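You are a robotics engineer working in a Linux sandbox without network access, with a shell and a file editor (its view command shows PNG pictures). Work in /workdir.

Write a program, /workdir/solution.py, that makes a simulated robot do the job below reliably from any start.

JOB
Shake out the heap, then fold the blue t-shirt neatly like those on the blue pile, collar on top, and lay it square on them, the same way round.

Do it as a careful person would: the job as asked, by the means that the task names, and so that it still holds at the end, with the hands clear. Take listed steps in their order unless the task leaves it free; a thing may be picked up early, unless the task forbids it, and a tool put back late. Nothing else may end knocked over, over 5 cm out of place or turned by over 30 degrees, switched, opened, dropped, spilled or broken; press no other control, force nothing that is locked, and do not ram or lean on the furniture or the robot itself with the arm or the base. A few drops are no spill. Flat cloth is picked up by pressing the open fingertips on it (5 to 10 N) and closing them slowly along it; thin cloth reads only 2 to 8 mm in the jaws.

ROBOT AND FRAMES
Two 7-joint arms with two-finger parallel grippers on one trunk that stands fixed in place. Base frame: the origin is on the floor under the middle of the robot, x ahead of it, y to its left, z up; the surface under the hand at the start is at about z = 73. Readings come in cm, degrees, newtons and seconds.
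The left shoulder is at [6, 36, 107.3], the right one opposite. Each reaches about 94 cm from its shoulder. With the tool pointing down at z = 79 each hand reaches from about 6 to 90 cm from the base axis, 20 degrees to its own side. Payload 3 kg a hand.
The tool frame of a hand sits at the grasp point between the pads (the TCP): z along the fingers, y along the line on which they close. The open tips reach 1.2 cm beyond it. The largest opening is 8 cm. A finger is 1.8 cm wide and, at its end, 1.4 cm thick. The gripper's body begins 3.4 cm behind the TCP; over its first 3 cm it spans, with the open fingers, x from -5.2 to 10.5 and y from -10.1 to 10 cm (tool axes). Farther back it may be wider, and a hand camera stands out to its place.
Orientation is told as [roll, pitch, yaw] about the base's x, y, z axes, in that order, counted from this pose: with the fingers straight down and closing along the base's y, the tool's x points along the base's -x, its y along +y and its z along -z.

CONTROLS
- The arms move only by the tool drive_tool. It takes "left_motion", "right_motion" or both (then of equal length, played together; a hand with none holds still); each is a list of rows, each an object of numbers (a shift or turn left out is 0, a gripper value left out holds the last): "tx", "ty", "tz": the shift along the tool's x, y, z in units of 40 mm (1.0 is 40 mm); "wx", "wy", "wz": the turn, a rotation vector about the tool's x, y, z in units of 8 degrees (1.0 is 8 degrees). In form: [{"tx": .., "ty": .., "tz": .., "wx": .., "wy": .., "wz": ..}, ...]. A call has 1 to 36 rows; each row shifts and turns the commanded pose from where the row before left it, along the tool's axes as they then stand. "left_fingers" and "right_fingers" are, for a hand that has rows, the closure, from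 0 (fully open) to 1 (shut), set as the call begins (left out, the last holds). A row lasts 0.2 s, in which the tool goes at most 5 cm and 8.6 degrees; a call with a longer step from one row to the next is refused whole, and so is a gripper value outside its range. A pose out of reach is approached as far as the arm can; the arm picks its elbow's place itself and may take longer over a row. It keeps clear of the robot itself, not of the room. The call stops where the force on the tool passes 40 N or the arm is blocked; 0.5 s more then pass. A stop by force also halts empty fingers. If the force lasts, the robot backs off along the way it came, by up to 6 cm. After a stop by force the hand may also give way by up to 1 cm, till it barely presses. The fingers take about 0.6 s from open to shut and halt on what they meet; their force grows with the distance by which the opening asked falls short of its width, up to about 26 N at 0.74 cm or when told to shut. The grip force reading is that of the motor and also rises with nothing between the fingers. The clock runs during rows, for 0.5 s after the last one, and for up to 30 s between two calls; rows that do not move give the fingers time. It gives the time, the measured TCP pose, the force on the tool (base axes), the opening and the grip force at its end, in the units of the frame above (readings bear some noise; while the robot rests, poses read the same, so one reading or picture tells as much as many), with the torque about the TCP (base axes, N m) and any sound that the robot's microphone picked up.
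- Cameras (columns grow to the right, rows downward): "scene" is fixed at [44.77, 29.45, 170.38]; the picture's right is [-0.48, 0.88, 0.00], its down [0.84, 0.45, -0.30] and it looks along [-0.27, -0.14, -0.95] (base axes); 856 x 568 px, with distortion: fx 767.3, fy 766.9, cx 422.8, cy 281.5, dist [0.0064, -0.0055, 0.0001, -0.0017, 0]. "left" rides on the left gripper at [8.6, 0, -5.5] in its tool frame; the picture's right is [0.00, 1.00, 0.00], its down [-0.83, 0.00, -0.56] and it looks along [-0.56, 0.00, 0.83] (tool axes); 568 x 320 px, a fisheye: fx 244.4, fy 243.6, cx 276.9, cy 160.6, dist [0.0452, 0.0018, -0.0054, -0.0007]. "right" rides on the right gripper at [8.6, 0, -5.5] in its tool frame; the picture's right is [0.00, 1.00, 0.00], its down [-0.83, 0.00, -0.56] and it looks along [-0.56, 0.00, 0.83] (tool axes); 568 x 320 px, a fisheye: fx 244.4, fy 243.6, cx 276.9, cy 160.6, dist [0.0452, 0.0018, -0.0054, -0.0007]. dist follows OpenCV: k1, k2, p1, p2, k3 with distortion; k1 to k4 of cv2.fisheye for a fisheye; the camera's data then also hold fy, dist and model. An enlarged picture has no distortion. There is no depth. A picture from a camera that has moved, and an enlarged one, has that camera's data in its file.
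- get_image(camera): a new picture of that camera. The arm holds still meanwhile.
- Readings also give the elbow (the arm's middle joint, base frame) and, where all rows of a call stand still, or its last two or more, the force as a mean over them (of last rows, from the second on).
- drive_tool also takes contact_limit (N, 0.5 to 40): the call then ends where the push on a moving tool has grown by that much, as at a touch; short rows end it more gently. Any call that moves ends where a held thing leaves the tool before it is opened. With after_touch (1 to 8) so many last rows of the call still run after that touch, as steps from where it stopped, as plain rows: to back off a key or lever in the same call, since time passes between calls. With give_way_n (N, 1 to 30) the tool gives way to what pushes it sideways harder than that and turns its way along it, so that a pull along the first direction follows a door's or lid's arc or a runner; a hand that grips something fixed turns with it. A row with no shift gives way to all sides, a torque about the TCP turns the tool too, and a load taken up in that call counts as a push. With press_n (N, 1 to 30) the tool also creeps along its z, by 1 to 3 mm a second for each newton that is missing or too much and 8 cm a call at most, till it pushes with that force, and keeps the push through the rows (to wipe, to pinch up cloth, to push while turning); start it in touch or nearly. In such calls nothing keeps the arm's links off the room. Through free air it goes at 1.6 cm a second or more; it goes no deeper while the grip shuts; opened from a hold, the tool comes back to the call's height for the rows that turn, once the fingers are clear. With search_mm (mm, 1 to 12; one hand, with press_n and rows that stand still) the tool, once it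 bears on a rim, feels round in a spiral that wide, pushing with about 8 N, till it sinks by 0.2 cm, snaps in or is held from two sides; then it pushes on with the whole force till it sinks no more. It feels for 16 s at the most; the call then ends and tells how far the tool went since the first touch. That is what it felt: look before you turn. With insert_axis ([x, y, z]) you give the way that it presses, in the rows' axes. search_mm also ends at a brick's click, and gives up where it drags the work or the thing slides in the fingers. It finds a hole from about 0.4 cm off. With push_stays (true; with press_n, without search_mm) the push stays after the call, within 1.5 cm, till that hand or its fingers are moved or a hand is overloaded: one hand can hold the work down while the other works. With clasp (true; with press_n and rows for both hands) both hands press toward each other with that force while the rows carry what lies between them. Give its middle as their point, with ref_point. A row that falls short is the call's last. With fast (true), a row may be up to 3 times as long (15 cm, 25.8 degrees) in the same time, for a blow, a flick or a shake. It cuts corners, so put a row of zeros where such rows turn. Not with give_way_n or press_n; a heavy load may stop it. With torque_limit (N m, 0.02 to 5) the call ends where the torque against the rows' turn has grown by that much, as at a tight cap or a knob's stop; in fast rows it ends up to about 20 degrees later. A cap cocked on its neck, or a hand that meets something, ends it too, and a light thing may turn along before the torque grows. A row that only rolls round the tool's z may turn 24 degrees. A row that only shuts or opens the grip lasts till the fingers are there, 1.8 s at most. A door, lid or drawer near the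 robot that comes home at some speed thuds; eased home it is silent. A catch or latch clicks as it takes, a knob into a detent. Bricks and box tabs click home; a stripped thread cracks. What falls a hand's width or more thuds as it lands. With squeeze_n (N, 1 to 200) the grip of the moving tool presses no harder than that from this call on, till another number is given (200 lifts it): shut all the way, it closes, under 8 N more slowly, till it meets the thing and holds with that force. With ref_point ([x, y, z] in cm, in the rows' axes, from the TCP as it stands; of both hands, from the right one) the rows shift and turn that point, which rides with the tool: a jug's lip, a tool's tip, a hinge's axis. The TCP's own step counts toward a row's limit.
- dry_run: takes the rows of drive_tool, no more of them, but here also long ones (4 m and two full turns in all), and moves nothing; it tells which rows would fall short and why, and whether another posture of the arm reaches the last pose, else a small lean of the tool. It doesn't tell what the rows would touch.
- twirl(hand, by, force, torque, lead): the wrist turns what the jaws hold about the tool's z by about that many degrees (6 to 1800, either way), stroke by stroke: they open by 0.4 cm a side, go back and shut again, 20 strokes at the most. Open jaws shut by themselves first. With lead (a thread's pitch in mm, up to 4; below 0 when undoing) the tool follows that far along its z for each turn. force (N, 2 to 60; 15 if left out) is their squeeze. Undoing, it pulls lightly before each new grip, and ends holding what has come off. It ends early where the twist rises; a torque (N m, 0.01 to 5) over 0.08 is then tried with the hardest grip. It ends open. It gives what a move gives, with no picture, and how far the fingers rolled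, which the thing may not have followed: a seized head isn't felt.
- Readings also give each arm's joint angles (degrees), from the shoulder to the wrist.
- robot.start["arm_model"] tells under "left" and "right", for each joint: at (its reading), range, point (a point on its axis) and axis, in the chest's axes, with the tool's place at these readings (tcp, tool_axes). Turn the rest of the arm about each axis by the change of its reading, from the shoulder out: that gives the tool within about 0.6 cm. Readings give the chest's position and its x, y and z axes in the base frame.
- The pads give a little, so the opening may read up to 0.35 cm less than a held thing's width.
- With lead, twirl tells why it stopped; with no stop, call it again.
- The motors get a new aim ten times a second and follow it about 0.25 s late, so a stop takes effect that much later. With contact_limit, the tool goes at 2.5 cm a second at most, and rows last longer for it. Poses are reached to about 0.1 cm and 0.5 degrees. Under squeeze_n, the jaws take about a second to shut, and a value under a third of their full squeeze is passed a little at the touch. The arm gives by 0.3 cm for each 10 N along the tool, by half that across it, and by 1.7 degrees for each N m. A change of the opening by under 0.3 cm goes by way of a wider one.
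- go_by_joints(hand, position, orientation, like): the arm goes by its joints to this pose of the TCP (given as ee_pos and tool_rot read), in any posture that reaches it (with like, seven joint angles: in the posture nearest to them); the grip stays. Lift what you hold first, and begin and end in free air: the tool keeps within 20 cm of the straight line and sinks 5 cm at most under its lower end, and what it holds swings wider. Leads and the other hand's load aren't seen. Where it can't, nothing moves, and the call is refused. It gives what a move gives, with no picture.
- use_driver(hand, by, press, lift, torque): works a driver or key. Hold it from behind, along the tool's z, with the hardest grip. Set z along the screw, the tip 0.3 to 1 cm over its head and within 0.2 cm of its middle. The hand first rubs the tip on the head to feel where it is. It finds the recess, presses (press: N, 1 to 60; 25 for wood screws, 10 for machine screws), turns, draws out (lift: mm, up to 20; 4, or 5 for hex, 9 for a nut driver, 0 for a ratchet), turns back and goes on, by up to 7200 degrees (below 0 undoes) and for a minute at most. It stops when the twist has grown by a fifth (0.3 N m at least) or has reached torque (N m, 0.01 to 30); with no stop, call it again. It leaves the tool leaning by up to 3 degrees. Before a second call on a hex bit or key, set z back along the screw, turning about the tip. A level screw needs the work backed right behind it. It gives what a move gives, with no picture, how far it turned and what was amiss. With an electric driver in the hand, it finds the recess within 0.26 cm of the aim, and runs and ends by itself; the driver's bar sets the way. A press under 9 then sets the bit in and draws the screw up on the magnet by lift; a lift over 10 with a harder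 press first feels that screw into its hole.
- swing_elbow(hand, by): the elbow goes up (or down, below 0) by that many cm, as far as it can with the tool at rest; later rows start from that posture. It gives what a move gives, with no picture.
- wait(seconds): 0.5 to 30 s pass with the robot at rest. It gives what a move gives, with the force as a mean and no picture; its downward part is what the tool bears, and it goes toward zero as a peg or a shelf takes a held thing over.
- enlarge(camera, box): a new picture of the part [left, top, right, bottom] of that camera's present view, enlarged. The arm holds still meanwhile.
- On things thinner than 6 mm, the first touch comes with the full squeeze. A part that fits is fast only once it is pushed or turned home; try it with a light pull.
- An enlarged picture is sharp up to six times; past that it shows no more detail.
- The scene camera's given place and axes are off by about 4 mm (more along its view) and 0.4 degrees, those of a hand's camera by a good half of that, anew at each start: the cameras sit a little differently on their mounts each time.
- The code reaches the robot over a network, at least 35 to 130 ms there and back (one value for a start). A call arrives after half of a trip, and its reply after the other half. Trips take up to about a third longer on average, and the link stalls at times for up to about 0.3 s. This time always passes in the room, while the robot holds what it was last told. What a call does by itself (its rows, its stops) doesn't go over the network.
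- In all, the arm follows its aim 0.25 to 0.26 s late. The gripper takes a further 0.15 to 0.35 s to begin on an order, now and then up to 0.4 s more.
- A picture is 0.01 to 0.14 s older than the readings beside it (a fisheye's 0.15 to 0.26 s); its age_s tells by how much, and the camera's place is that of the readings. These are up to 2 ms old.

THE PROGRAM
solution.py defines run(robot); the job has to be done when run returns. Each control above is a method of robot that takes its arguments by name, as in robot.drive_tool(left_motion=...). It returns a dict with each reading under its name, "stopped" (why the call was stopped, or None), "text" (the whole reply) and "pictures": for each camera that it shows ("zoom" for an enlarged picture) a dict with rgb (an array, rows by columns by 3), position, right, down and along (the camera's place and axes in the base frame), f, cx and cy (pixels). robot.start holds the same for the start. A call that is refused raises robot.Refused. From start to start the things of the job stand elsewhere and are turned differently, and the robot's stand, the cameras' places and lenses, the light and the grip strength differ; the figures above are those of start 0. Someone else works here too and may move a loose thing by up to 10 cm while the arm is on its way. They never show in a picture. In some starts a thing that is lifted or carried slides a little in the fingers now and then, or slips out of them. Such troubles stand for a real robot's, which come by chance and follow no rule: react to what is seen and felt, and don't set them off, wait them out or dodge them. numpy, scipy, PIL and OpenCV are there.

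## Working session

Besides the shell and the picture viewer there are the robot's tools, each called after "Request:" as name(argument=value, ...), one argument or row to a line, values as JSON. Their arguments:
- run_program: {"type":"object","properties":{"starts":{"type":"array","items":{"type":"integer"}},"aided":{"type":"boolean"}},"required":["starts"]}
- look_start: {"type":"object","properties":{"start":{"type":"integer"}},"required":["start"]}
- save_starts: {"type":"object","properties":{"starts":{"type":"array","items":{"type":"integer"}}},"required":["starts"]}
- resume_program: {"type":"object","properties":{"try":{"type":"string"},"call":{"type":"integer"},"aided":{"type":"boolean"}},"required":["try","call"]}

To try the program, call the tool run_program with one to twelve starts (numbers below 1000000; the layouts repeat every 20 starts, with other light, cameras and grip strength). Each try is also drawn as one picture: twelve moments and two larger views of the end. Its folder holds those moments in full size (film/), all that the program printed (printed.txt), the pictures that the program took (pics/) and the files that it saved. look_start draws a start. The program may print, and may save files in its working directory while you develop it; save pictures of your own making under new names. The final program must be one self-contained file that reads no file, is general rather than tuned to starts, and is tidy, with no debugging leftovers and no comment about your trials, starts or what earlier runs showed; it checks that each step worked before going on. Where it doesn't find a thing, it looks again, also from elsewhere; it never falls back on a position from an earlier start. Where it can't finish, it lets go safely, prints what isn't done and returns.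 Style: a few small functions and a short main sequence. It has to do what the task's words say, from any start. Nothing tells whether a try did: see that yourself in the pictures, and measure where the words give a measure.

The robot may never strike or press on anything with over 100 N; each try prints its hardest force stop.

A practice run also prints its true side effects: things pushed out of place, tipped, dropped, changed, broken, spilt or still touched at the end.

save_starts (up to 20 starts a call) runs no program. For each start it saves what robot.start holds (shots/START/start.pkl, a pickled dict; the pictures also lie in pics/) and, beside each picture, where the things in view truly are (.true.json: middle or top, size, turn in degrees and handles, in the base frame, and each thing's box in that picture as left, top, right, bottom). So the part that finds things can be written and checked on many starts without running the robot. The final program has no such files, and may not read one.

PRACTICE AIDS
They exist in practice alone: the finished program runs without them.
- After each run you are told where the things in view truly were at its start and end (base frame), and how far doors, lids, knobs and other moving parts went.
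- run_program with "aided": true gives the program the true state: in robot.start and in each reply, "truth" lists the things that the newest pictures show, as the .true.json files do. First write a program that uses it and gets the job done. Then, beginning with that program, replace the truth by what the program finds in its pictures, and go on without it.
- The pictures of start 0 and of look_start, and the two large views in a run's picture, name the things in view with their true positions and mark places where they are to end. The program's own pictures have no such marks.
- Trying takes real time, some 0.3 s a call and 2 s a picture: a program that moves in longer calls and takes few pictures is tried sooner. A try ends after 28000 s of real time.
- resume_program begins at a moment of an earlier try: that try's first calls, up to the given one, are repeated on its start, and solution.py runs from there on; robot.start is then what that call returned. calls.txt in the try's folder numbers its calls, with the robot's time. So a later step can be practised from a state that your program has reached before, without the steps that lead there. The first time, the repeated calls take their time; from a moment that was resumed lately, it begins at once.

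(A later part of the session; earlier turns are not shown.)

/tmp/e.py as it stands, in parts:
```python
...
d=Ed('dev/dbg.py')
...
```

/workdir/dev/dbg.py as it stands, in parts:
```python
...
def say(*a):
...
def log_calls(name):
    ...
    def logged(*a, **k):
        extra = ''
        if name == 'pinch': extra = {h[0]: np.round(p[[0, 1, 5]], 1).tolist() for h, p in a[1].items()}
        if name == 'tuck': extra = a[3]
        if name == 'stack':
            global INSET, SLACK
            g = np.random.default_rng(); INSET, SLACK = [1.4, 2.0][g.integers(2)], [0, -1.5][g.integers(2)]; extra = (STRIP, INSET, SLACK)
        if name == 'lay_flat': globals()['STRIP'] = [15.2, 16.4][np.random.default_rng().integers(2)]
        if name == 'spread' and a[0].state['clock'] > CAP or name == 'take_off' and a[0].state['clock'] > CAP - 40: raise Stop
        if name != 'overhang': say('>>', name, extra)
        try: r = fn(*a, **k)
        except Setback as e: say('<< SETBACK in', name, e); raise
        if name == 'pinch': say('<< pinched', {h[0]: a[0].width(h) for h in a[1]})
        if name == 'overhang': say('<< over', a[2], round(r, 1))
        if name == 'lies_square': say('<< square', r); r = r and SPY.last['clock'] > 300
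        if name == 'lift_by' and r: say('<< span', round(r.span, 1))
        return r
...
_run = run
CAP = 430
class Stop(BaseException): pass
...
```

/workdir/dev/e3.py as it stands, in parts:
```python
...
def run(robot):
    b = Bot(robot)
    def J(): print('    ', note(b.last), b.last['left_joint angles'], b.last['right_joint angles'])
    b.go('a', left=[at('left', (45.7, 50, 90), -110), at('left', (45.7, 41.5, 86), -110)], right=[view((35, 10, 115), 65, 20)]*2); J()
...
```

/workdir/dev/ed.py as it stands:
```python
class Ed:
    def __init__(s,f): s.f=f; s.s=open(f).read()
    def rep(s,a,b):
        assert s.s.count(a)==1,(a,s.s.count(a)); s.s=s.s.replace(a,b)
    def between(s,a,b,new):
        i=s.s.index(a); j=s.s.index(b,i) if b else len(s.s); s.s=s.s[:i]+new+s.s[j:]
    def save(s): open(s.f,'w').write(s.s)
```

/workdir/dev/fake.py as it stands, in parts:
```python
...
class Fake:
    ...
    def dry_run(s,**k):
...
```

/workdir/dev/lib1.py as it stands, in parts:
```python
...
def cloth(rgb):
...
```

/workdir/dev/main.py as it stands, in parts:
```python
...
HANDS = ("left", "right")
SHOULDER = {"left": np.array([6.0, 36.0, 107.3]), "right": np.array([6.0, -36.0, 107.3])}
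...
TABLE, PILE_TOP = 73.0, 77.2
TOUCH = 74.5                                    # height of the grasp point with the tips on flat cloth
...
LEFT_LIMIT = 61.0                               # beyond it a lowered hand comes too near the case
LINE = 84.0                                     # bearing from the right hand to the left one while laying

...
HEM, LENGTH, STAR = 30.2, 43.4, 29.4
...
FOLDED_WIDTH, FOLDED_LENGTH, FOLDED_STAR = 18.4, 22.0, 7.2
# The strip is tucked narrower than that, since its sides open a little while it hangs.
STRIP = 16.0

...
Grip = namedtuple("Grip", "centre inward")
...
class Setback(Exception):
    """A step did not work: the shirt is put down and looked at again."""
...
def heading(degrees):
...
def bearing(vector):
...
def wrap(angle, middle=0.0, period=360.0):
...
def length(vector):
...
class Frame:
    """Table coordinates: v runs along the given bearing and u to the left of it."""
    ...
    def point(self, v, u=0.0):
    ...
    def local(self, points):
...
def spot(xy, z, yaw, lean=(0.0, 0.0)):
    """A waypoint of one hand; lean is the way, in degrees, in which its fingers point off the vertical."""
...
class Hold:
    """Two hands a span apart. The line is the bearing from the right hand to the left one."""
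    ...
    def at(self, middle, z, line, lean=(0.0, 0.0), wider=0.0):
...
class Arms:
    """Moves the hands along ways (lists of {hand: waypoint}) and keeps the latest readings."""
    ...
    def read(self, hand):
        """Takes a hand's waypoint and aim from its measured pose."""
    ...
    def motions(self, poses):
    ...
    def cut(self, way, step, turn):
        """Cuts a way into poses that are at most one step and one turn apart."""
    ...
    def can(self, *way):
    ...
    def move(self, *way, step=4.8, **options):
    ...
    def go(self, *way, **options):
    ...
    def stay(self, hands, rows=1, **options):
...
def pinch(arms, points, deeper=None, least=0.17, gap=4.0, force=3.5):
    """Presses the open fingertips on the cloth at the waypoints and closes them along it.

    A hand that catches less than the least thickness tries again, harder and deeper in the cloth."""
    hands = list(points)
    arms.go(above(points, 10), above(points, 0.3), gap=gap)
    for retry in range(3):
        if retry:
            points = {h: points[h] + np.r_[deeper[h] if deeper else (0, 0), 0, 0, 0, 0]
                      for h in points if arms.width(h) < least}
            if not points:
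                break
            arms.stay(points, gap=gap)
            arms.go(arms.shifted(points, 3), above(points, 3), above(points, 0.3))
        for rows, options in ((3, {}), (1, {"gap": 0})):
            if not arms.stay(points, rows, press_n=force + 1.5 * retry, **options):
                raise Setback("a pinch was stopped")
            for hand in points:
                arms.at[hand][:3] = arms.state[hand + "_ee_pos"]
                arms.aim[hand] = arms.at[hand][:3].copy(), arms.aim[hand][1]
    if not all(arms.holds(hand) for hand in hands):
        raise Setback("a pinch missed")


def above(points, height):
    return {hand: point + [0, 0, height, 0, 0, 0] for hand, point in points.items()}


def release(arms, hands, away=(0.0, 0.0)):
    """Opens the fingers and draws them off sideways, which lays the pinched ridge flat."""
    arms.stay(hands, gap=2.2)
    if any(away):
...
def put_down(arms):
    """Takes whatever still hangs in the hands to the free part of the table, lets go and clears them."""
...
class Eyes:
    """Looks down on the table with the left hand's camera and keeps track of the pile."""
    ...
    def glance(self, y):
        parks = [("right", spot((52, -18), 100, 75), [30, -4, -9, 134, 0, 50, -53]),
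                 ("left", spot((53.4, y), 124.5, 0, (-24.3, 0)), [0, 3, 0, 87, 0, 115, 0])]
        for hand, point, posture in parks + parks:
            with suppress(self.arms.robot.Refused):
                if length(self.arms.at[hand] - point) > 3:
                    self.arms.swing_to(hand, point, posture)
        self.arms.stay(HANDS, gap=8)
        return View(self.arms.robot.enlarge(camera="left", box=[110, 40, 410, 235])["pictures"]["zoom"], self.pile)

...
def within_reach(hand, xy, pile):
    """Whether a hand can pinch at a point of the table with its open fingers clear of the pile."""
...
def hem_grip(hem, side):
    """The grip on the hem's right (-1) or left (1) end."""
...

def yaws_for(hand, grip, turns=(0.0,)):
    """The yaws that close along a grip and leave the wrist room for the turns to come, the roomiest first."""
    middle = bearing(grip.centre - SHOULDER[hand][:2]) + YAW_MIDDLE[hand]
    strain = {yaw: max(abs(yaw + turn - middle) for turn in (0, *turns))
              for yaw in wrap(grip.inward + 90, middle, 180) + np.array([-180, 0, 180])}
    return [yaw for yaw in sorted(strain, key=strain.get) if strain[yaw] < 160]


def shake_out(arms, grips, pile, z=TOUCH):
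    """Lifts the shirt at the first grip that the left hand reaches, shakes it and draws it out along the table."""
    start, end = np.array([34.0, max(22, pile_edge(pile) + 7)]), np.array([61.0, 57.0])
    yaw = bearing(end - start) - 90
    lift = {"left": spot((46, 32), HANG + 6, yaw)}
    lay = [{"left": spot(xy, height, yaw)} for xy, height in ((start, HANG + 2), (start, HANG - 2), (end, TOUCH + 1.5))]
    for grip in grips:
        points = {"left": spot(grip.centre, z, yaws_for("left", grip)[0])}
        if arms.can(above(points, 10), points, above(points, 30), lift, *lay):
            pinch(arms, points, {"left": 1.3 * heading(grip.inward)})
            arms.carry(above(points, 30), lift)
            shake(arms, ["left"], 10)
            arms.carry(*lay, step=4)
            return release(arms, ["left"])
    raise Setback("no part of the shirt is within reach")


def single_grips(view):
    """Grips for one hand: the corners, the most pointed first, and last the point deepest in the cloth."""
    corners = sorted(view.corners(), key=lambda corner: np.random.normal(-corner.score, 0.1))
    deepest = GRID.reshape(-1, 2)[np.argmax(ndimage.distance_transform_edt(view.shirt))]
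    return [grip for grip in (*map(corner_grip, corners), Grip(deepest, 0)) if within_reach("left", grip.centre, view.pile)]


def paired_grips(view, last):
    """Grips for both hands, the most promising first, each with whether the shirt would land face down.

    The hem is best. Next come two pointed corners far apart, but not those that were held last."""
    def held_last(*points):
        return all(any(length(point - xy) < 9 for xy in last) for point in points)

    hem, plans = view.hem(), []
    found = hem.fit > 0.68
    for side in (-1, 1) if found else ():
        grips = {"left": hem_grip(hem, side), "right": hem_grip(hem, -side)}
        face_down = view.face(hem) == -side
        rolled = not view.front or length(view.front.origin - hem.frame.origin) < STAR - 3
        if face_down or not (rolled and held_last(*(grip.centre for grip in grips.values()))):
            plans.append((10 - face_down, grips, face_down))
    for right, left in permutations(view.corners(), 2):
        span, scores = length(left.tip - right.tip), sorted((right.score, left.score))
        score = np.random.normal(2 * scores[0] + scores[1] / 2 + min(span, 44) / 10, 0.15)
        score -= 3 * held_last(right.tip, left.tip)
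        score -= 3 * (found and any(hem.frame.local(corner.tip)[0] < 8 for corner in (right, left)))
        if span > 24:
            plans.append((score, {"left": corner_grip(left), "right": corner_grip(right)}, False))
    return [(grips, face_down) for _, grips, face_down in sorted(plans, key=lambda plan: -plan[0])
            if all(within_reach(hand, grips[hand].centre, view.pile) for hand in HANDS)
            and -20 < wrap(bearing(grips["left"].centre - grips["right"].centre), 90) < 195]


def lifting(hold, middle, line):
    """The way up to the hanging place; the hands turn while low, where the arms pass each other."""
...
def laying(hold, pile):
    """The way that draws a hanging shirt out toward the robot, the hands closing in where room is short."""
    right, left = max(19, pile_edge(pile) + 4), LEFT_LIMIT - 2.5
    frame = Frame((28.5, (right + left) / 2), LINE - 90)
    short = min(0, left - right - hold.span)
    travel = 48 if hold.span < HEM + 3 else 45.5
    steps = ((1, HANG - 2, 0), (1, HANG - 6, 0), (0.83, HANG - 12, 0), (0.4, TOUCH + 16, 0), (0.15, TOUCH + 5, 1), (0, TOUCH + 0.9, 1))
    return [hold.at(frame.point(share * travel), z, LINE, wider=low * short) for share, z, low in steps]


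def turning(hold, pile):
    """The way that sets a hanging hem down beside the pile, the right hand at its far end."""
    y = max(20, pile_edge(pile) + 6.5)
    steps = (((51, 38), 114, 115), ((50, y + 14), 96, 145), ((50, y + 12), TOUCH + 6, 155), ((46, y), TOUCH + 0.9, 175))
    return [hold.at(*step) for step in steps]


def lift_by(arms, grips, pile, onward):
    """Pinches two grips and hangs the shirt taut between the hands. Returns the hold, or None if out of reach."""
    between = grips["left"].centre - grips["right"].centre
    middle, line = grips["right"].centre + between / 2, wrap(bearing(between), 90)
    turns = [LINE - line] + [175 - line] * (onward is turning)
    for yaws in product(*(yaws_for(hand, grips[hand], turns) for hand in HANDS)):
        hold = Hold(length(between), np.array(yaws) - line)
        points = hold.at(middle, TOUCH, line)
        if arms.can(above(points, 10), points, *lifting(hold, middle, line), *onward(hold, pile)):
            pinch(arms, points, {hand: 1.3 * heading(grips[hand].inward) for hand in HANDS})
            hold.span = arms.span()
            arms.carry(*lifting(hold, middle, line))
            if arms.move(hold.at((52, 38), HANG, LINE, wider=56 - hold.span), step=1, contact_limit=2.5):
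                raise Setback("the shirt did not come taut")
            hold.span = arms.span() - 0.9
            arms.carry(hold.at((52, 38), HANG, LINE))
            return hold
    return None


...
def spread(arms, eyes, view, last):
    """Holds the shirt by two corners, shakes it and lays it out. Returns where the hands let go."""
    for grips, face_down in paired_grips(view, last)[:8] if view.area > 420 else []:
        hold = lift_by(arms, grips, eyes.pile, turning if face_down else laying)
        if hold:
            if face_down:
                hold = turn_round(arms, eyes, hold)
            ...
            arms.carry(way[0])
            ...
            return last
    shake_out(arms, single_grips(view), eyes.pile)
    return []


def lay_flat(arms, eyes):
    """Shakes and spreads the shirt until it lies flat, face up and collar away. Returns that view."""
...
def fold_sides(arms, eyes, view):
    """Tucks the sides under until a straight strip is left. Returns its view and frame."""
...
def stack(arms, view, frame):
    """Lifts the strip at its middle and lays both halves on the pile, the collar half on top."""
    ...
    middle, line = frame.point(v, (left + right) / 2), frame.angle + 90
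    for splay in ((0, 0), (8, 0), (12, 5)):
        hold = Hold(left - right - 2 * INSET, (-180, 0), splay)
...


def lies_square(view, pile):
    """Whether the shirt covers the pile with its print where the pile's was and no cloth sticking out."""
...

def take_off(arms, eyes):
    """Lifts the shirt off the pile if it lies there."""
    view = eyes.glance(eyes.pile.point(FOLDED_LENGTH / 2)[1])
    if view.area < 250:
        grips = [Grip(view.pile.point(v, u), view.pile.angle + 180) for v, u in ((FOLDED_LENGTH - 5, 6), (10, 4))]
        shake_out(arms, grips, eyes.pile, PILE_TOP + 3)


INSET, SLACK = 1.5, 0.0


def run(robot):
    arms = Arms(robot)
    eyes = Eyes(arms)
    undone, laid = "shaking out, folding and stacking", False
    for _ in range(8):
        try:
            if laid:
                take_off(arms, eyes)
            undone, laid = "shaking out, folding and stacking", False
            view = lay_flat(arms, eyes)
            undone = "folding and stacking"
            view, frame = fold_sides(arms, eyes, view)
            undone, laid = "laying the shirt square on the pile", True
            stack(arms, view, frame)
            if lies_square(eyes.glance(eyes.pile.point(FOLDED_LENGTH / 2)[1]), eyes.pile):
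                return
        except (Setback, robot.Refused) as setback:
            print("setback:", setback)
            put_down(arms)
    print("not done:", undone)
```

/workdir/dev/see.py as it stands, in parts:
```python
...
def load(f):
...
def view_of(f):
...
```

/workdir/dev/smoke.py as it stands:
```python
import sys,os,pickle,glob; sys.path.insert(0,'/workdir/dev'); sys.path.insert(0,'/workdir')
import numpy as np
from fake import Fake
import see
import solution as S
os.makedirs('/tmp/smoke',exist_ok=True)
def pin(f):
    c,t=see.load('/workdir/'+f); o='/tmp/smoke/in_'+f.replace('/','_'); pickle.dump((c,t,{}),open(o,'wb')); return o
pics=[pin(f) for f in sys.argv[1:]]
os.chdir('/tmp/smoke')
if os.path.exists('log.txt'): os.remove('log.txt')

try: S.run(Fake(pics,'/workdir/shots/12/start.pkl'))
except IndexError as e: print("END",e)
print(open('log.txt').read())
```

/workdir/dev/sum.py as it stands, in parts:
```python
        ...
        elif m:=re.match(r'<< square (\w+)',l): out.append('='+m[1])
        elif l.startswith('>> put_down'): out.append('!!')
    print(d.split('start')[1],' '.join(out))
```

View /workdir/dev/t.png

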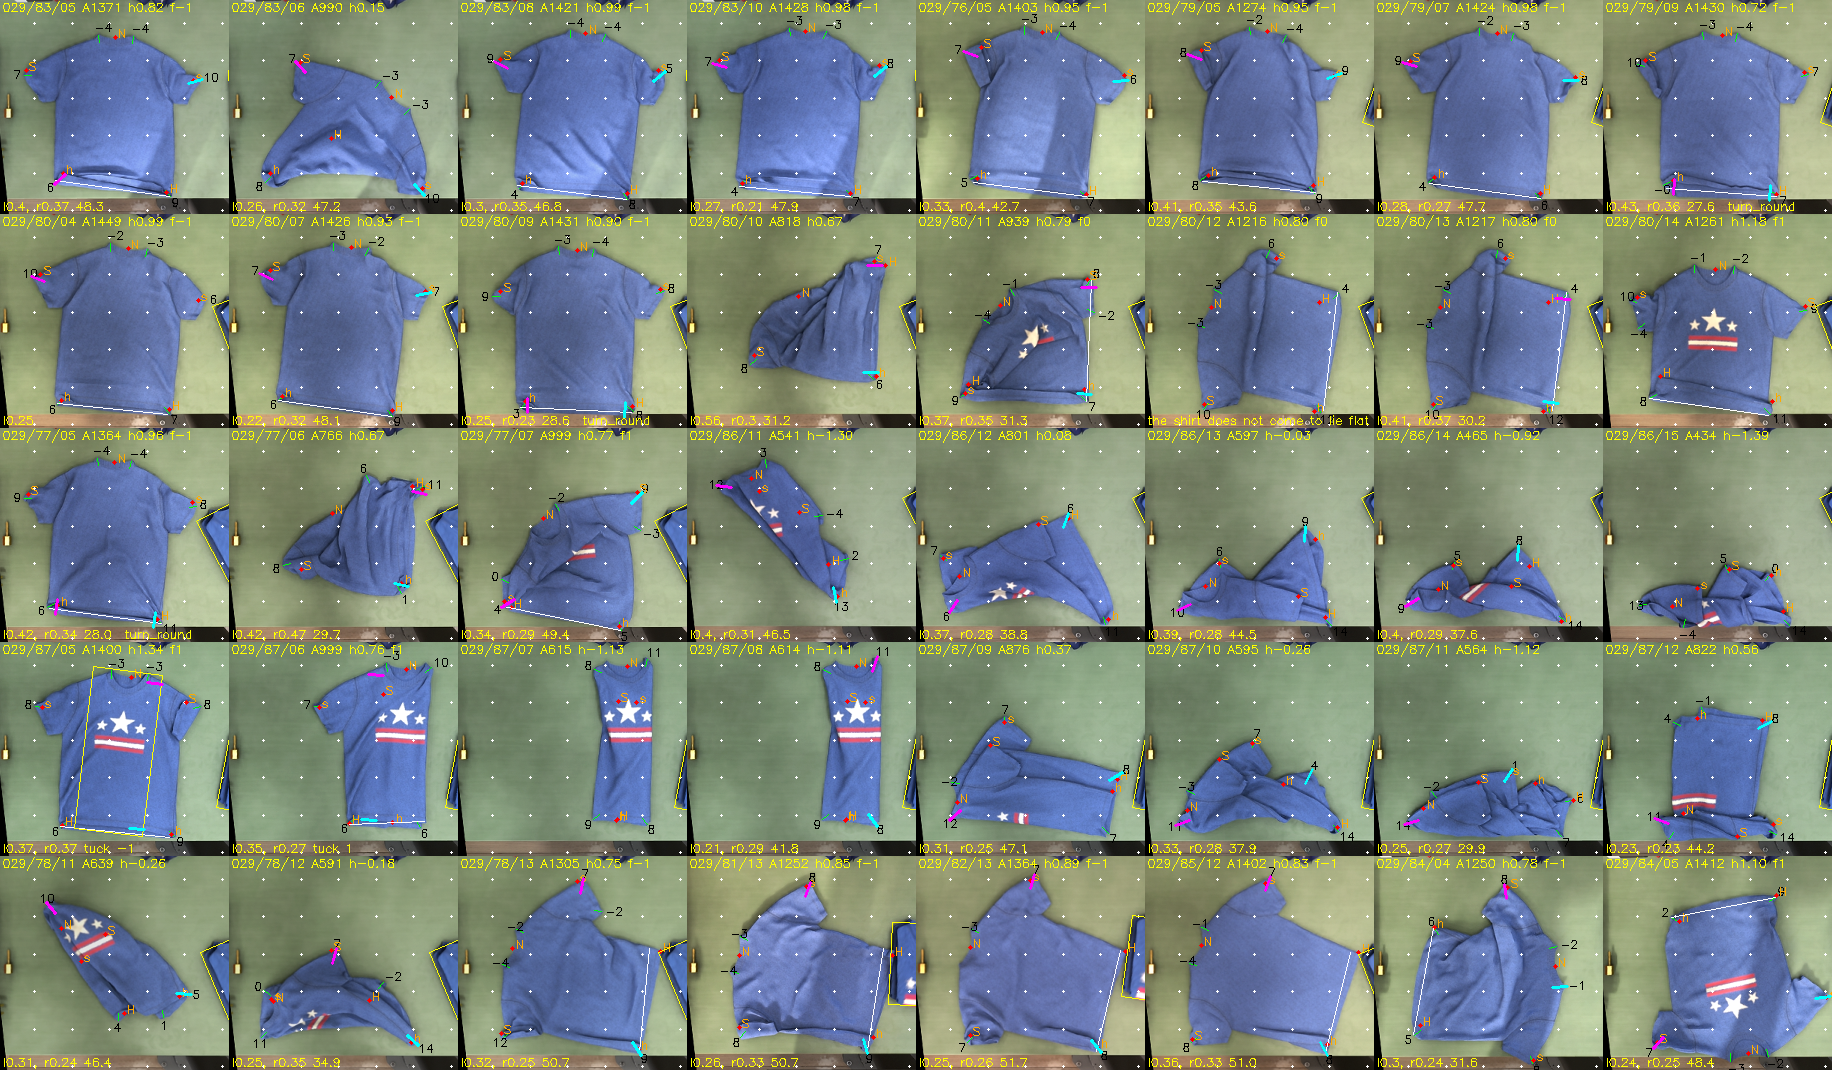

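```bash
cd /workdir; cat > dev/m5.py <<'E'
import sys,pickle; sys.path.insert(0,'dev')
from see import *
from fake import Fake
for f in sys.argv[1:]:
    v,t=view_of(f); c,_,last=pickle.load(open(f,'rb'))
    r=Fake([]); r.start=dict(r.start,**last); arms=Arms(r)
    hem=v.hem(); g={'left':hem_grip(hem,1),'right':hem_grip(hem,-1)}
    print(f,{h:(g[h].centre.round(1),within_reach(h,g[h].centre,v.pile)) for h in g},last['left_joint angles'])
    between=g['left'].centre-g['right'].centre; middle,line=g['right'].centre+between/2,wrap(bearing(between),90)
    turns=[LINE-line,175-line]
    ys=list(product(*(yaws_for(h,g[h],turns) for h in HANDS))); print(np.round(ys))
    hold=Hold(length(between),np.array(ys[0])-line); points=hold.at(middle,TOUCH,line)
    poses,_=arms.cut([above(points,10),points,*lifting(hold,middle,line),*turning(hold,v.pile)],16,40)
    if f==sys.argv[1]:
        for k,(p,a) in enumerate(poses['left']): print(k+1,p.round(1),a[:,2].round(2),round(bearing(-a[:,0])))
E
python dev/m5.py runs/029_start83/p{05,08,10,13}_left.pkl runs/029_start76/p{05,07}_left.pkl runs/029_start79/p{05,07,09}_left.pkl runs/029_start80/p{04,07,09}_left.pkl runs/029_start77/p05_left.pkl;  grep -n 'dry/' runs/029*/log.txt | cut -c1-330; python - <<'E'
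import pickle
s=pickle.load(open('/workdir/shots/12/start.pkl','rb'))
for j in s['arm_model']['left']['joints'] if 'joints' in s['arm_model']['left'] else s['arm_model']['left']: print(j)
E
```

```text
runs/029_start83/p05_left.pkl {'left': (array([28.4, 52.5]), np.True_), 'right': (array([24.6, 25.8]), np.True_)} [-9.3, 2.7, 13.7, 87.1, 1.4, 114.6, 4.8]
[[-98.  82.]]
1 [ 47.1  37.2 114.5] [-0.31 -0.   -0.95] -26
2 [ 40.9  42.3 104.5] [-0.21 -0.   -0.98] -50
3 [34.7 47.4 94.5] [-0.11 -0.   -0.99] -74
4 [28.4 52.5 84.5] [-0.09 -0.07 -0.99] -98
5 [28.4 52.5 74.5] [ 0.  0. -1.] -98
6 [28.4 52.5 77.5] [-0.02 -0.02 -1.  ] -98
7 [38.2 49.9 88. ] [ 0.  0. -1.] -98
8 [43.2 50.4 99. ] [ 0.  0. -1.] -97
9 [ 48.3  50.9 110. ] [ 0.  0. -1.] -97
10 [ 53.4  51.4 121. ] [ 0.  0. -1.] -96
11 [ 45.3  50.2 114. ] [ 0.  0. -1.] -65
12 [ 42.1  46.  105. ] [ 0.  0. -1.] -50
13 [38.9 41.7 96. ] [ 0.  0. -1.] -35
14 [38.3 39.7 88.2] [ 0.  0. -1.] -30
15 [37.8 37.7 80.5] [ 0.  0. -1.] -25
16 [35.2 29.4 78. ] [ 0.  0. -1.] -15
17 [32.5 21.2 75.4] [ 0.  0. -1.] -5
runs/029_start83/p08_left.pkl {'left': (array([27.1, 51.4]), np.True_), 'right': (array([23.9, 26. ]), np.False_)} [-8.7, 2.7, 13.1, 87.0, 1.3, 114.7, 4.6]
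[[-97.  83.]]
runs/029_start83/p10_left.pkl {'left': (array([27. , 53.3]), np.True_), 'right': (array([24.6, 27.4]), np.True_)} [-7.2, 2.6, 11.4, 87.0, 1.5, 114.5, 4.7]
[[-95.  85.]]
runs/029_start83/p13_left.pkl {'left': (array([27.9, 50.8]), np.True_), 'right': (array([25.1, 25.9]), np.True_)} [-7.6, 2.6, 12.0, 87.1, 1.3, 114.6, 5.1]
[[-96.  84.]]
runs/029_start76/p05_left.pkl {'left': (array([28., 52.]), np.True_), 'right': (array([24.7, 25.7]), np.True_)} [-6.1, 2.6, 10.4, 87.1, 1.4, 114.6, 4.6]
[[-97.  83.]]
runs/029_start76/p07_left.pkl {'left': (array([26.9, 51. ]), np.True_), 'right': (array([25.8, 24. ]), np.True_)} [-6.9, 2.6, 11.2, 87.2, 1.4, 114.3, 4.8]
[[-92.  88.]]
runs/029_start79/p05_left.pkl {'left': (array([28.2, 52.1]), np.True_), 'right': (array([25.7, 25.7]), np.True_)} [-8.5, 2.8, 12.9, 86.9, 1.4, 114.7, 4.8]
[[-95.  85.]]
runs/029_start79/p07_left.pkl {'left': (array([27.7, 52.4]), np.True_), 'right': (array([24.1, 26.5]), np.True_)} [-6.9, 2.7, 11.2, 86.9, 1.5, 114.6, 4.7]
[[-98.  82.]]
runs/029_start79/p09_left.pkl {'left': (array([26.4, 50.3]), np.True_), 'right': (array([24.6, 24.8]), np.True_)} [-7.4, 2.5, 11.8, 87.2, 1.5, 114.4, 4.8]
[[-94.  86.]]
runs/029_start80/p04_left.pkl {'left': (array([26.1, 52. ]), np.True_), 'right': (array([23.5, 26.5]), np.False_)} [-0.4, 2.6, 4.5, 87.0, 1.7, 114.6, 4.7]
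[[-96.  84.]]
runs/029_start80/p07_left.pkl {'left': (array([27. , 54.1]), np.True_), 'right': (array([23.1, 27.6]), np.False_)} [-7.6, 2.8, 11.9, 86.9, 1.5, 114.7, 4.7]
[[-98.  82.]]
runs/029_start80/p09_left.pkl {'left': (array([25.1, 50.7]), np.True_), 'right': (array([24. , 24.7]), np.True_)} [-8.3, 2.6, 12.6, 87.1, 1.5, 114.5, 4.7]
[[-92.  88.]]
runs/029_start77/p05_left.pkl {'left': (array([28.5, 54.2]), np.True_), 'right': (array([25., 28.]), np.True_)} [-8.4, 2.6, 12.9, 87.1, 1.2, 114.5, 5.1]
[[-97.  83.]]
runs/029_start76/log.txt:72:#68 [lift_by<spread] dry/17 left hand would fall short: row 5, 6 (row 5: joint 4 at its end (1 is at the shoulder); short by 6.1 cm and 5.0 degrees; another posture of the arm re
runs/029_start78/log.txt:117:#109 [stack] dry/11 left hand would fall short: row 7 (row 7: the arm would meet the other arm; short by 5.0 cm and 5.0 degrees; another posture of the arm reaches the la
runs/029_start79/log.txt:72:#68 [lift_by<spread] dry/17 left hand would fall short: row 5, 6 (row 5: joint 4 at its end (1 is at the shoulder); short by 6.0 cm and 5.0 degrees; another posture of the arm re
runs/029_start79/log.txt:110:#103 [lift_by<spread] dry/17 left hand would fall short: row 5, 6 (row 5: joint 4 at its end (1 is at the shoulder); short by 5.8 cm and 5.0 degrees; another posture of the arm re
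runs/029_start83/log.txt:72:#68 [lift_by<spread] dry/17 left hand would fall short: row 5, 6 (row 5: joint 4 at its end (1 is at the shoulder); short by 6.1 cm and 4.0 degrees; another posture of the arm re
runs/029_start83/log.txt:164:#154 [lift_by<spread] dry/17 left hand would fall short: row 5, 15 (row 5: joint 4 at its end (1 is at the shoulder); short by 5.3 cm and 5.0 degrees; another posture of the arm r
runs/029_start83/log.txt:207:#192 [lift_by<spread] dry/17 left hand would fall short: row 5, 6 (row 5: the arm would meet the robot's body; short by 5.9 cm and 6.0 degrees; another posture of the arm reaches 
at
range
point
axis
slides
tcp
tool_axes
```

```bash
cd /workdir; cat > dev/e20.py <<'E'


def run(robot):
    arms = Arms(robot); eyes = Eyes(arms); eyes.glance(32)
    def test(way, step, turn):
        try: t = robot.dry_run(**arms.motions(arms.cut(way, step, turn)[0]))["text"]
        except Exception as e: return 'X'
        import re
        m = re.search(r'short by ([\d.]+)', t)
        return '.' if 'fall short' not in t else m[1]
    for xy in ((28.4, 52.5), (27, 53.3), (26, 50), (29, 56), (27, 44), (30, 36)):
        for yaw in (-130, -98, -50, 0, 84, 125):
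            P = {'left': spot(xy, TOUCH, yaw)}; out = heading(bearing(np.array(xy) - SHOULDER['left'][:2]))
            def o(d, h): return {'left': spot(xy + d * out, TOUCH + h, yaw)}
            tail = [P, o(0, 3), o(10, 14)]
            print(xy, yaw, test([o(0, 10)] + tail, 16, 40), test([o(0, 10)] + tail, 4.8, 8.4), '|',
                  test([o(8, 10), o(0, 4)] + tail, 16, 40), test([o(8, 10), o(0, 4)] + tail, 4.8, 8.4), '|',
                  test([o(4, 10), o(0, 3)] + tail, 16, 40), test([o(4, 10), o(0, 3)] + tail, 4.8, 8.4))
    for xy, yaw in (((28.4, 52.5), -98),):
        for h in (10, 7, 4, 2):
            ok = arms.move({'left': spot(xy, TOUCH + h, yaw)})
            print(h, ok, arms.state['left_ee_pos'], arms.state['left_joint angles'], arms.state['left_elbow'])
E
cat dev/main.py dev/e20.py > solution.py
```

```text
(no output)
```

Request:
run_program(
  starts=[83],
  aided=true,
)

```text
start 83: the program ran to its end; ended at 43 s after 224 calls; force stops 0; side effects: none; picture: runs/030_start83/film.png
truly, at the start (base frame, cm): blue t-shirt middle [35.0, 26.0, 76.5], its own corners (two of the hem, then the upper outer ends) [[34.3, 21.8, 73.1], [32.3, 26.9, 73.2], [34.3, 37.0, 73.2], [40.7, 22.2, 73.1]], the middle of its top edge [34.7, 28.0, 79.5], 18% lying open; folded blue t-shirt middle [46.9, -1.6, 76.1], turned -88.0 degrees; folded blue t-shirt middle [47.9, -1.2, 74.0], turned -91.0 degrees; brass hasp pin middle [48.1, 67.0, 73.9], turned -90.0 degrees; cedar flag case middle [46.0, 81.8, 75.5], turned -90.0 degrees; cedar case lid middle [45.9, 99.5, 91.3], turned to 100.0 degrees (shut 0.0, open 100.0)
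truly, at the end (base frame, cm): blue t-shirt middle [35.0, 26.0, 76.5], its own corners (two of the hem, then the upper outer ends) [[34.3, 21.8, 73.1], [32.3, 26.9, 73.2], [34.3, 37.0, 73.2], [40.7, 22.2, 73.1]], the middle of its top edge [34.7, 28.0, 79.5], 18% lying open; brass hasp pin middle [48.1, 67.0, 73.9], turned -90.0 degrees; folded blue t-shirt middle [46.9, -1.6, 76.1], turned -88.0 degrees; folded blue t-shirt middle [47.9, -1.2, 74.0], turned -91.0 degrees; cedar flag case middle [46.0, 81.8, 75.5], turned -90.0 degrees
truly, parts that move: cedar case lid turns from 0 (shut) to 100 (open) degrees: 100 at the start, 100 to 100 on the way, 100 at the end
(28.4, 52.5) -130 5.9 . | . . | . .
(28.4, 52.5) -98 5.9 . | . . | . .
(28.4, 52.5) -50 5.9 . | . . | . .
(28.4, 52.5) 0 . . | . . | . .
(28.4, 52.5) 84 . . | . . | . .
(28.4, 52.5) 125 . . | . . | . .
(27, 53.3) -130 6.0 . | . . | . .
(27, 53.3) -98 5.9 . | . . | . .
(27, 53.3) -50 5.9 . | . . | . .
(27, 53.3) 0 . . | . . | . .
(27, 53.3) 84 . . | . . | . .
(27, 53.3) 125 . . | . . | . .
(26, 50) -130 . . | . . | . .
(26, 50) -98 . . | . . | . .
(26, 50) -50 . . | . . | . .
(26, 50) 0 . . | . . | . .
(26, 50) 84 . . | . . | . .
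(26, 50) 125 . . | . . | . .
(29, 56) -130 . . | . . | . .
(29, 56) -98 . . | . . | . .
(29, 56) -50 . . | . . | . .
(29, 56) 0 . . | . . | . .
(29, 56) 84 . . | . . | . .
(29, 56) 125 . . | . . | . .
(27, 44) -130 . . | . . | . .
(27, 44) -98 . . | . . | . .
(27, 44) -50 . . | . . | . .
(27, 44) 0 . . | . . | . .
(27, 44) 84 . . | . . | . .
(27, 44) 125 . . | . . | . .
(30, 36) -130 . . | . . | . .
(30, 36) -98 . . | . . | . .
(30, 36) -50 . . | . . | . .
(30, 36) 0 . . | . . | . .
(30, 36) 84 . . | . . | . .
(30, 36) 125 . . | . . | . .
10 True [28.25, 52.57, 84.46] [-3.3, -14.5, -40.9, 172.8, -23.1, 27.0, -119.2] [3.77, 41.15, 139.57]
7 True [28.38, 52.59, 81.56] [3.7, -4.7, -44.8, 173.2, -13.5, 16.1, -125.3] [9.51, 41.67, 139.5]
4 True [28.27, 52.63, 78.52] [-0.3, 7.5, -24.6, 171.3, 39.7, 6.0, -162.3] [17.72, 39.67, 137.78]
2 True [28.31, 52.59, 76.61] [-22.5, 14.9, 3.4, 165.4, 74.2, -1.0, -191.5] [20.89, 41.79, 135.53]
```

```bash
cd /workdir; cp dev/main.py dev/main_v4.py; cat > /tmp/e.py <<'E'
import sys; sys.path.insert(0,'dev')
from ed import Ed
e=Ed('dev/main.py')
e.rep('STRIP = 16.0','STRIP = 16.8')
e.rep('''def above(points, height):
    return {hand: point + [0, 0, height, 0, 0, 0] for hand, point in points.items()}
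''','''def above(points, height):
    return {hand: point + [0, 0, height, 0, 0, 0] for hand, point in points.items()}


def approach(points):
    return [above(points, height) for height in (10, 7, 3.5, 0.3)]
''')
e.rep('arms.go(above(points, 10), above(points, 0.3), gap=gap)','arms.go(*approach(points), gap=gap)')
e.s=e.s.replace('arms.can(above(points, 10), points, ','arms.can(*approach(points), ')
e.rep('Frame((28.5, (right','Frame((29.7, (right')
e.rep('travel = 48 if hold.span < HEM + 3 else 45.5','travel = 47 if hold.span < HEM + 3 else 44.5')
e.between("    steps = (((51, 38), 114",'def lift_by','''    steps = (((50, 43), 116, 122, 0), ((48, y + 17), 98, 145, -4), ((48, y + 14), TOUCH + 6, 155, -5), ((46, y), TOUCH + 0.9, 175, 0))
    return [hold.at(middle, z, line, wider=wider) for middle, z, line, wider in steps]


''')
e.rep('''        self.arms.stay(HANDS, gap=8)
        return View''','''        for hand, point, _ in parks:
            if length(self.arms.at[hand] - point) > 3:
                self.arms.go({hand: point})
        self.arms.stay(HANDS, gap=8)
        return View''')
e.rep('''            return release(arms, ["left"])
''','''            release(arms, ["left"])
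            return [end]
''')
e.rep('''shakes it and draws it out along the table."""''','''shakes it and draws it out along the table.

    Returns where the hand let go."""''')
e.between('def single_grips','    deepest =','''def single_grips(view, last):
    """Grips for one hand: pointed corners that were not held last, other corners, the point deepest in the cloth."""
    corners = sorted(view.corners(), key=lambda c: np.random.normal(2 * held_last(last, c.tip) - c.score, 0.1))
''')
e.between('    def held_last(*points)','    hem, plans','')
e.rep('def yaws_for','''def held_last(last, *points):
    return all(any(length(point - xy) < 9 for xy in last) for point in points)


def yaws_for''')
e.rep('held_last(*(grip.centre','held_last(last, *(grip.centre')
e.rep('held_last(right.tip','held_last(last, right.tip')
e.rep('''    """Holds the shirt by two corners, shakes it and lays it out. Returns where the hands let go."""
    for grips, face_down in paired_grips(view, last)[:8] if view.area > 420 else []:''','''    """Holds the shirt by two corners, or by one while it is bunched, shakes it and lays it out.

    Takes where the hands last let go, and returns where they let go now."""
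    bunched = view.area < (420 if len(last) == 1 else 740)
    for grips, face_down in [] if bunched else paired_grips(view, last)[:8]:''')
e.rep('''    shake_out(arms, single_grips(view), eyes.pile)
    return []
''','''    return shake_out(arms, single_grips(view, last), eyes.pile)
''')
e.between('    for splay in ((0, 0), (8','        if arms.can','''    for splay in (0, 8, 15):
        hold = Hold(left - right - 3.8, (-180, 0), (splay, 0))
        points = hold.at(middle, TOUCH + 0.3, line)
        way = [hold.at(middle, 100, line)]
        way += [hold.at(pile.point(v), PILE_TOP + h, pile.angle + 90, lean * pile.ahead)
                for v, h, lean in ((23.6, 22, 0), (18.6, 16, 0), (9.6, 8.5, 15), (3.4, 2.7, 28))]
''')
e.between('def take_off',None,'''def take_off(arms, eyes):
    """Lifts the shirt off the pile if it lies there, pinching toward the side on which it hangs over."""
    view = eyes.glance(eyes.pile.point(FOLDED_LENGTH / 2)[1])
    if view.area < 250 or not single_grips(view, []):
        side = view.pile.local(view.points.mean(0)) if view.area > 30 else (FOLDED_LENGTH / 2, 0)
        places = np.clip(np.random.normal(side, 2, (4, 2)), (4, -5), (FOLDED_LENGTH - 4, 5))
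        shake_out(arms, [Grip(view.pile.point(*place), view.pile.angle + 180) for place in places], eyes.pile, PILE_TOP + 3)


def run(robot):
    arms = Arms(robot)
    eyes = Eyes(arms)
    undone, on_pile, setbacks = "shaking out, folding and stacking", False, 0
    while setbacks < 12 and arms.state["clock"] < PATIENCE:
        try:
            if on_pile:
                take_off(arms, eyes)
            undone, on_pile = "shaking out, folding and stacking", False
            view = lay_flat(arms, eyes)
            undone = "folding and stacking"
            view, frame = fold_sides(arms, eyes, view)
            undone, on_pile = "laying the shirt square on the pile", True
            stack(arms, view, frame)
            if lies_square(eyes.glance(eyes.pile.point(FOLDED_LENGTH / 2)[1]), eyes.pile):
                return
            raise Setback("the shirt does not lie square on the pile")
        except (Setback, robot.Refused) as setback:
            print("setback:", setback)
            setbacks += 1
            put_down(arms)
    print("not done:", undone)
''')
e.rep('''LINE = 84.0  ''','''PATIENCE = 1800.0                               # seconds after which no new attempt is begun
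LINE = 84.0  ''')
e.save()
d=Ed('dev/dbg.py')
d.between("        if name == 'stack':","        if name == 'spread' and","")
d.rep("r = r and SPY.last['clock'] > 300","r and pat()")
d.rep("        if name != 'overhang': say","""        if name == 'stack' and FAULT[:1] == ['shift']:
            FAULT.clear(); p = a[1].pile; p.origin = p.origin + 7 * heading(np.random.uniform(-90, 90)); say('FAULT shift')
        if name != 'overhang': say""")
d.rep("CAP = 430","""CAP = 560
FAULT = list([('shift',), ('stack', 2, 1), ('stack', 2, 2), ('stack', 2, 2, 'low'), ('stack', 2, 1, 'low'), ('tuck', 2, 1), ('spread', 3, 1), ('lift_by', 4, 1), ('shake_out', 2, 1), ('stack', 1, 1, 'low')][np.random.default_rng().integers(10)])
_carry = Arms.carry
def carry(self, *way, **k):
    if FAULT and sys._getframe(1).f_code.co_name == FAULT[0]:
        FAULT[1] -= 1
        if FAULT[1] == 0:
            if FAULT[3:]: self.go(*way[:-1], **k)
            hands = list(np.random.permutation(list(way[-1])))[:FAULT[2]]; say('FAULT', FAULT, hands); FAULT.clear()
            self.stay(hands, 3, gap=3); self.stay(hands, 1, gap=0); raise Setback('injected')
    return _carry(self, *way, **k)
Arms.carry = carry
_init = Eyes.__init__
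def init(self, arms):
    global EYES
    _init(self, arms); EYES = self
Eyes.__init__ = init
def pat():
    arms, pile = EYES.arms, EYES.pile
    for v, u in ((7, 6.5), (15, 6.5), (15, -6.5), (7, -6.5)):
        P = {'left': spot(pile.point(v, u), 82.5, pile.angle - 90)}
        arms.go(above(P, 3), P, gap=7); arms.stay(P, 4, press_n=3); arms.read('left'); arms.go(above(P, 3))
    EYES.glance(pile.point(11)[1])""")
d.save()
s=Ed('dev/sum.py'); s.rep("        elif l.startswith('>> put_down')","        elif l.startswith('FAULT'): out.append('<'+l[6:].strip()+'>')\n        elif l.startswith('>> put_down')"); s.save()
E
python /tmp/e.py && cat dev/main.py dev/dbg.py > solution.py && for i in 1 2 3; do python dev/smoke.py runs/029_start86/p{01,02,03,04,05,06,07,08,09,09,11,12,13,14}_left.pkl runs/029_start85/p{05,06,07,08}_left.pkl 2>&1 | cut -c1-150 | grep '^>>\|FAULT\|SETB\|square\|Error\|line\|CAP\|not done' | grep -v pinch | tr '\n' ' ' | cut -c1-900; echo; done; python dev/m5.py runs/029_start83/p05_left.pkl | tail -12
```

```text
>> lay_flat  >> spread  >> shake_out  >> spread  >> lift_by  >> spread  >> lift_by  >> spread  >> lift_by  >> turn_round  >> lift_by  >> tuck -1 FAULT ['tuck', 0, 1] [np.str_('left')] << SETBACK in tuck injected >> put_down  >> lay_flat  >> spread  >> lift_by  >> spread  >> shake_out  >> spread  >> lift_by  >> spread  >> lift_by  >> spread  >> shake_out  >> spread  >> lift_by  >> tuck -1 >> tuck 1 >> stack  >> lies_square  << square True 

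>> lay_flat  >> spread  >> shake_out  FAULT ['shake_out', 0, 1] [np.str_('left')] << SETBACK in shake_out injected << SETBACK in spread injected << SETBACK in lay_flat injected >> put_down  >> lay_flat  >> spread  >> shake_out  >> spread  >> lift_by  >> spread  >> lift_by  >> turn_round  >> lift_by  >> tuck -1 >> tuck 1 >> stack  >> lies_square  << square True 

>> lay_flat  >> spread  >> shake_out  >> spread  >> lift_by  >> spread  >> lift_by  >> spread  >> lift_by  >> turn_round  >> lift_by  >> tuck -1 >> tuck 1 >> stack  FAULT ['stack', 0, 2, 'low'] [np.str_('left'), np.str_('right')] << SETBACK in stack injected >> put_down  >> take_off  >> shake_out  >> lay_flat  >> spread  >> shake_out  >> spread  >> lift_by  >> spread  >> shake_out  >> spread  >> lift_by  >> tuck -1 >> tuck 1 >> stack  >> lies_square  << square True 

7 [38.2 49.9 88. ] [ 0.  0. -1.] -98
8 [43.2 50.4 99. ] [ 0.  0. -1.] -97
9 [ 48.3  50.9 110. ] [ 0.  0. -1.] -97
10 [ 53.4  51.4 121. ] [ 0.  0. -1.] -96
11 [ 48.1  52.9 118.5] [ 0.  0. -1.] -77
12 [ 42.8  54.5 116. ] [ 0.  0. -1.] -58
13 [ 40.7  49.  107. ] [ 0.  0. -1.] -46
14 [38.6 43.6 98. ] [ 0.  0. -1.] -35
15 [38.3 41.1 89.2] [ 0.  0. -1.] -30
16 [38.  38.7 80.5] [ 0.  0. -1.] -25
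17 [35.3 29.9 78. ] [ 0.  0. -1.] -15
18 [32.5 21.2 75.4] [ 0.  0. -1.] -5
```

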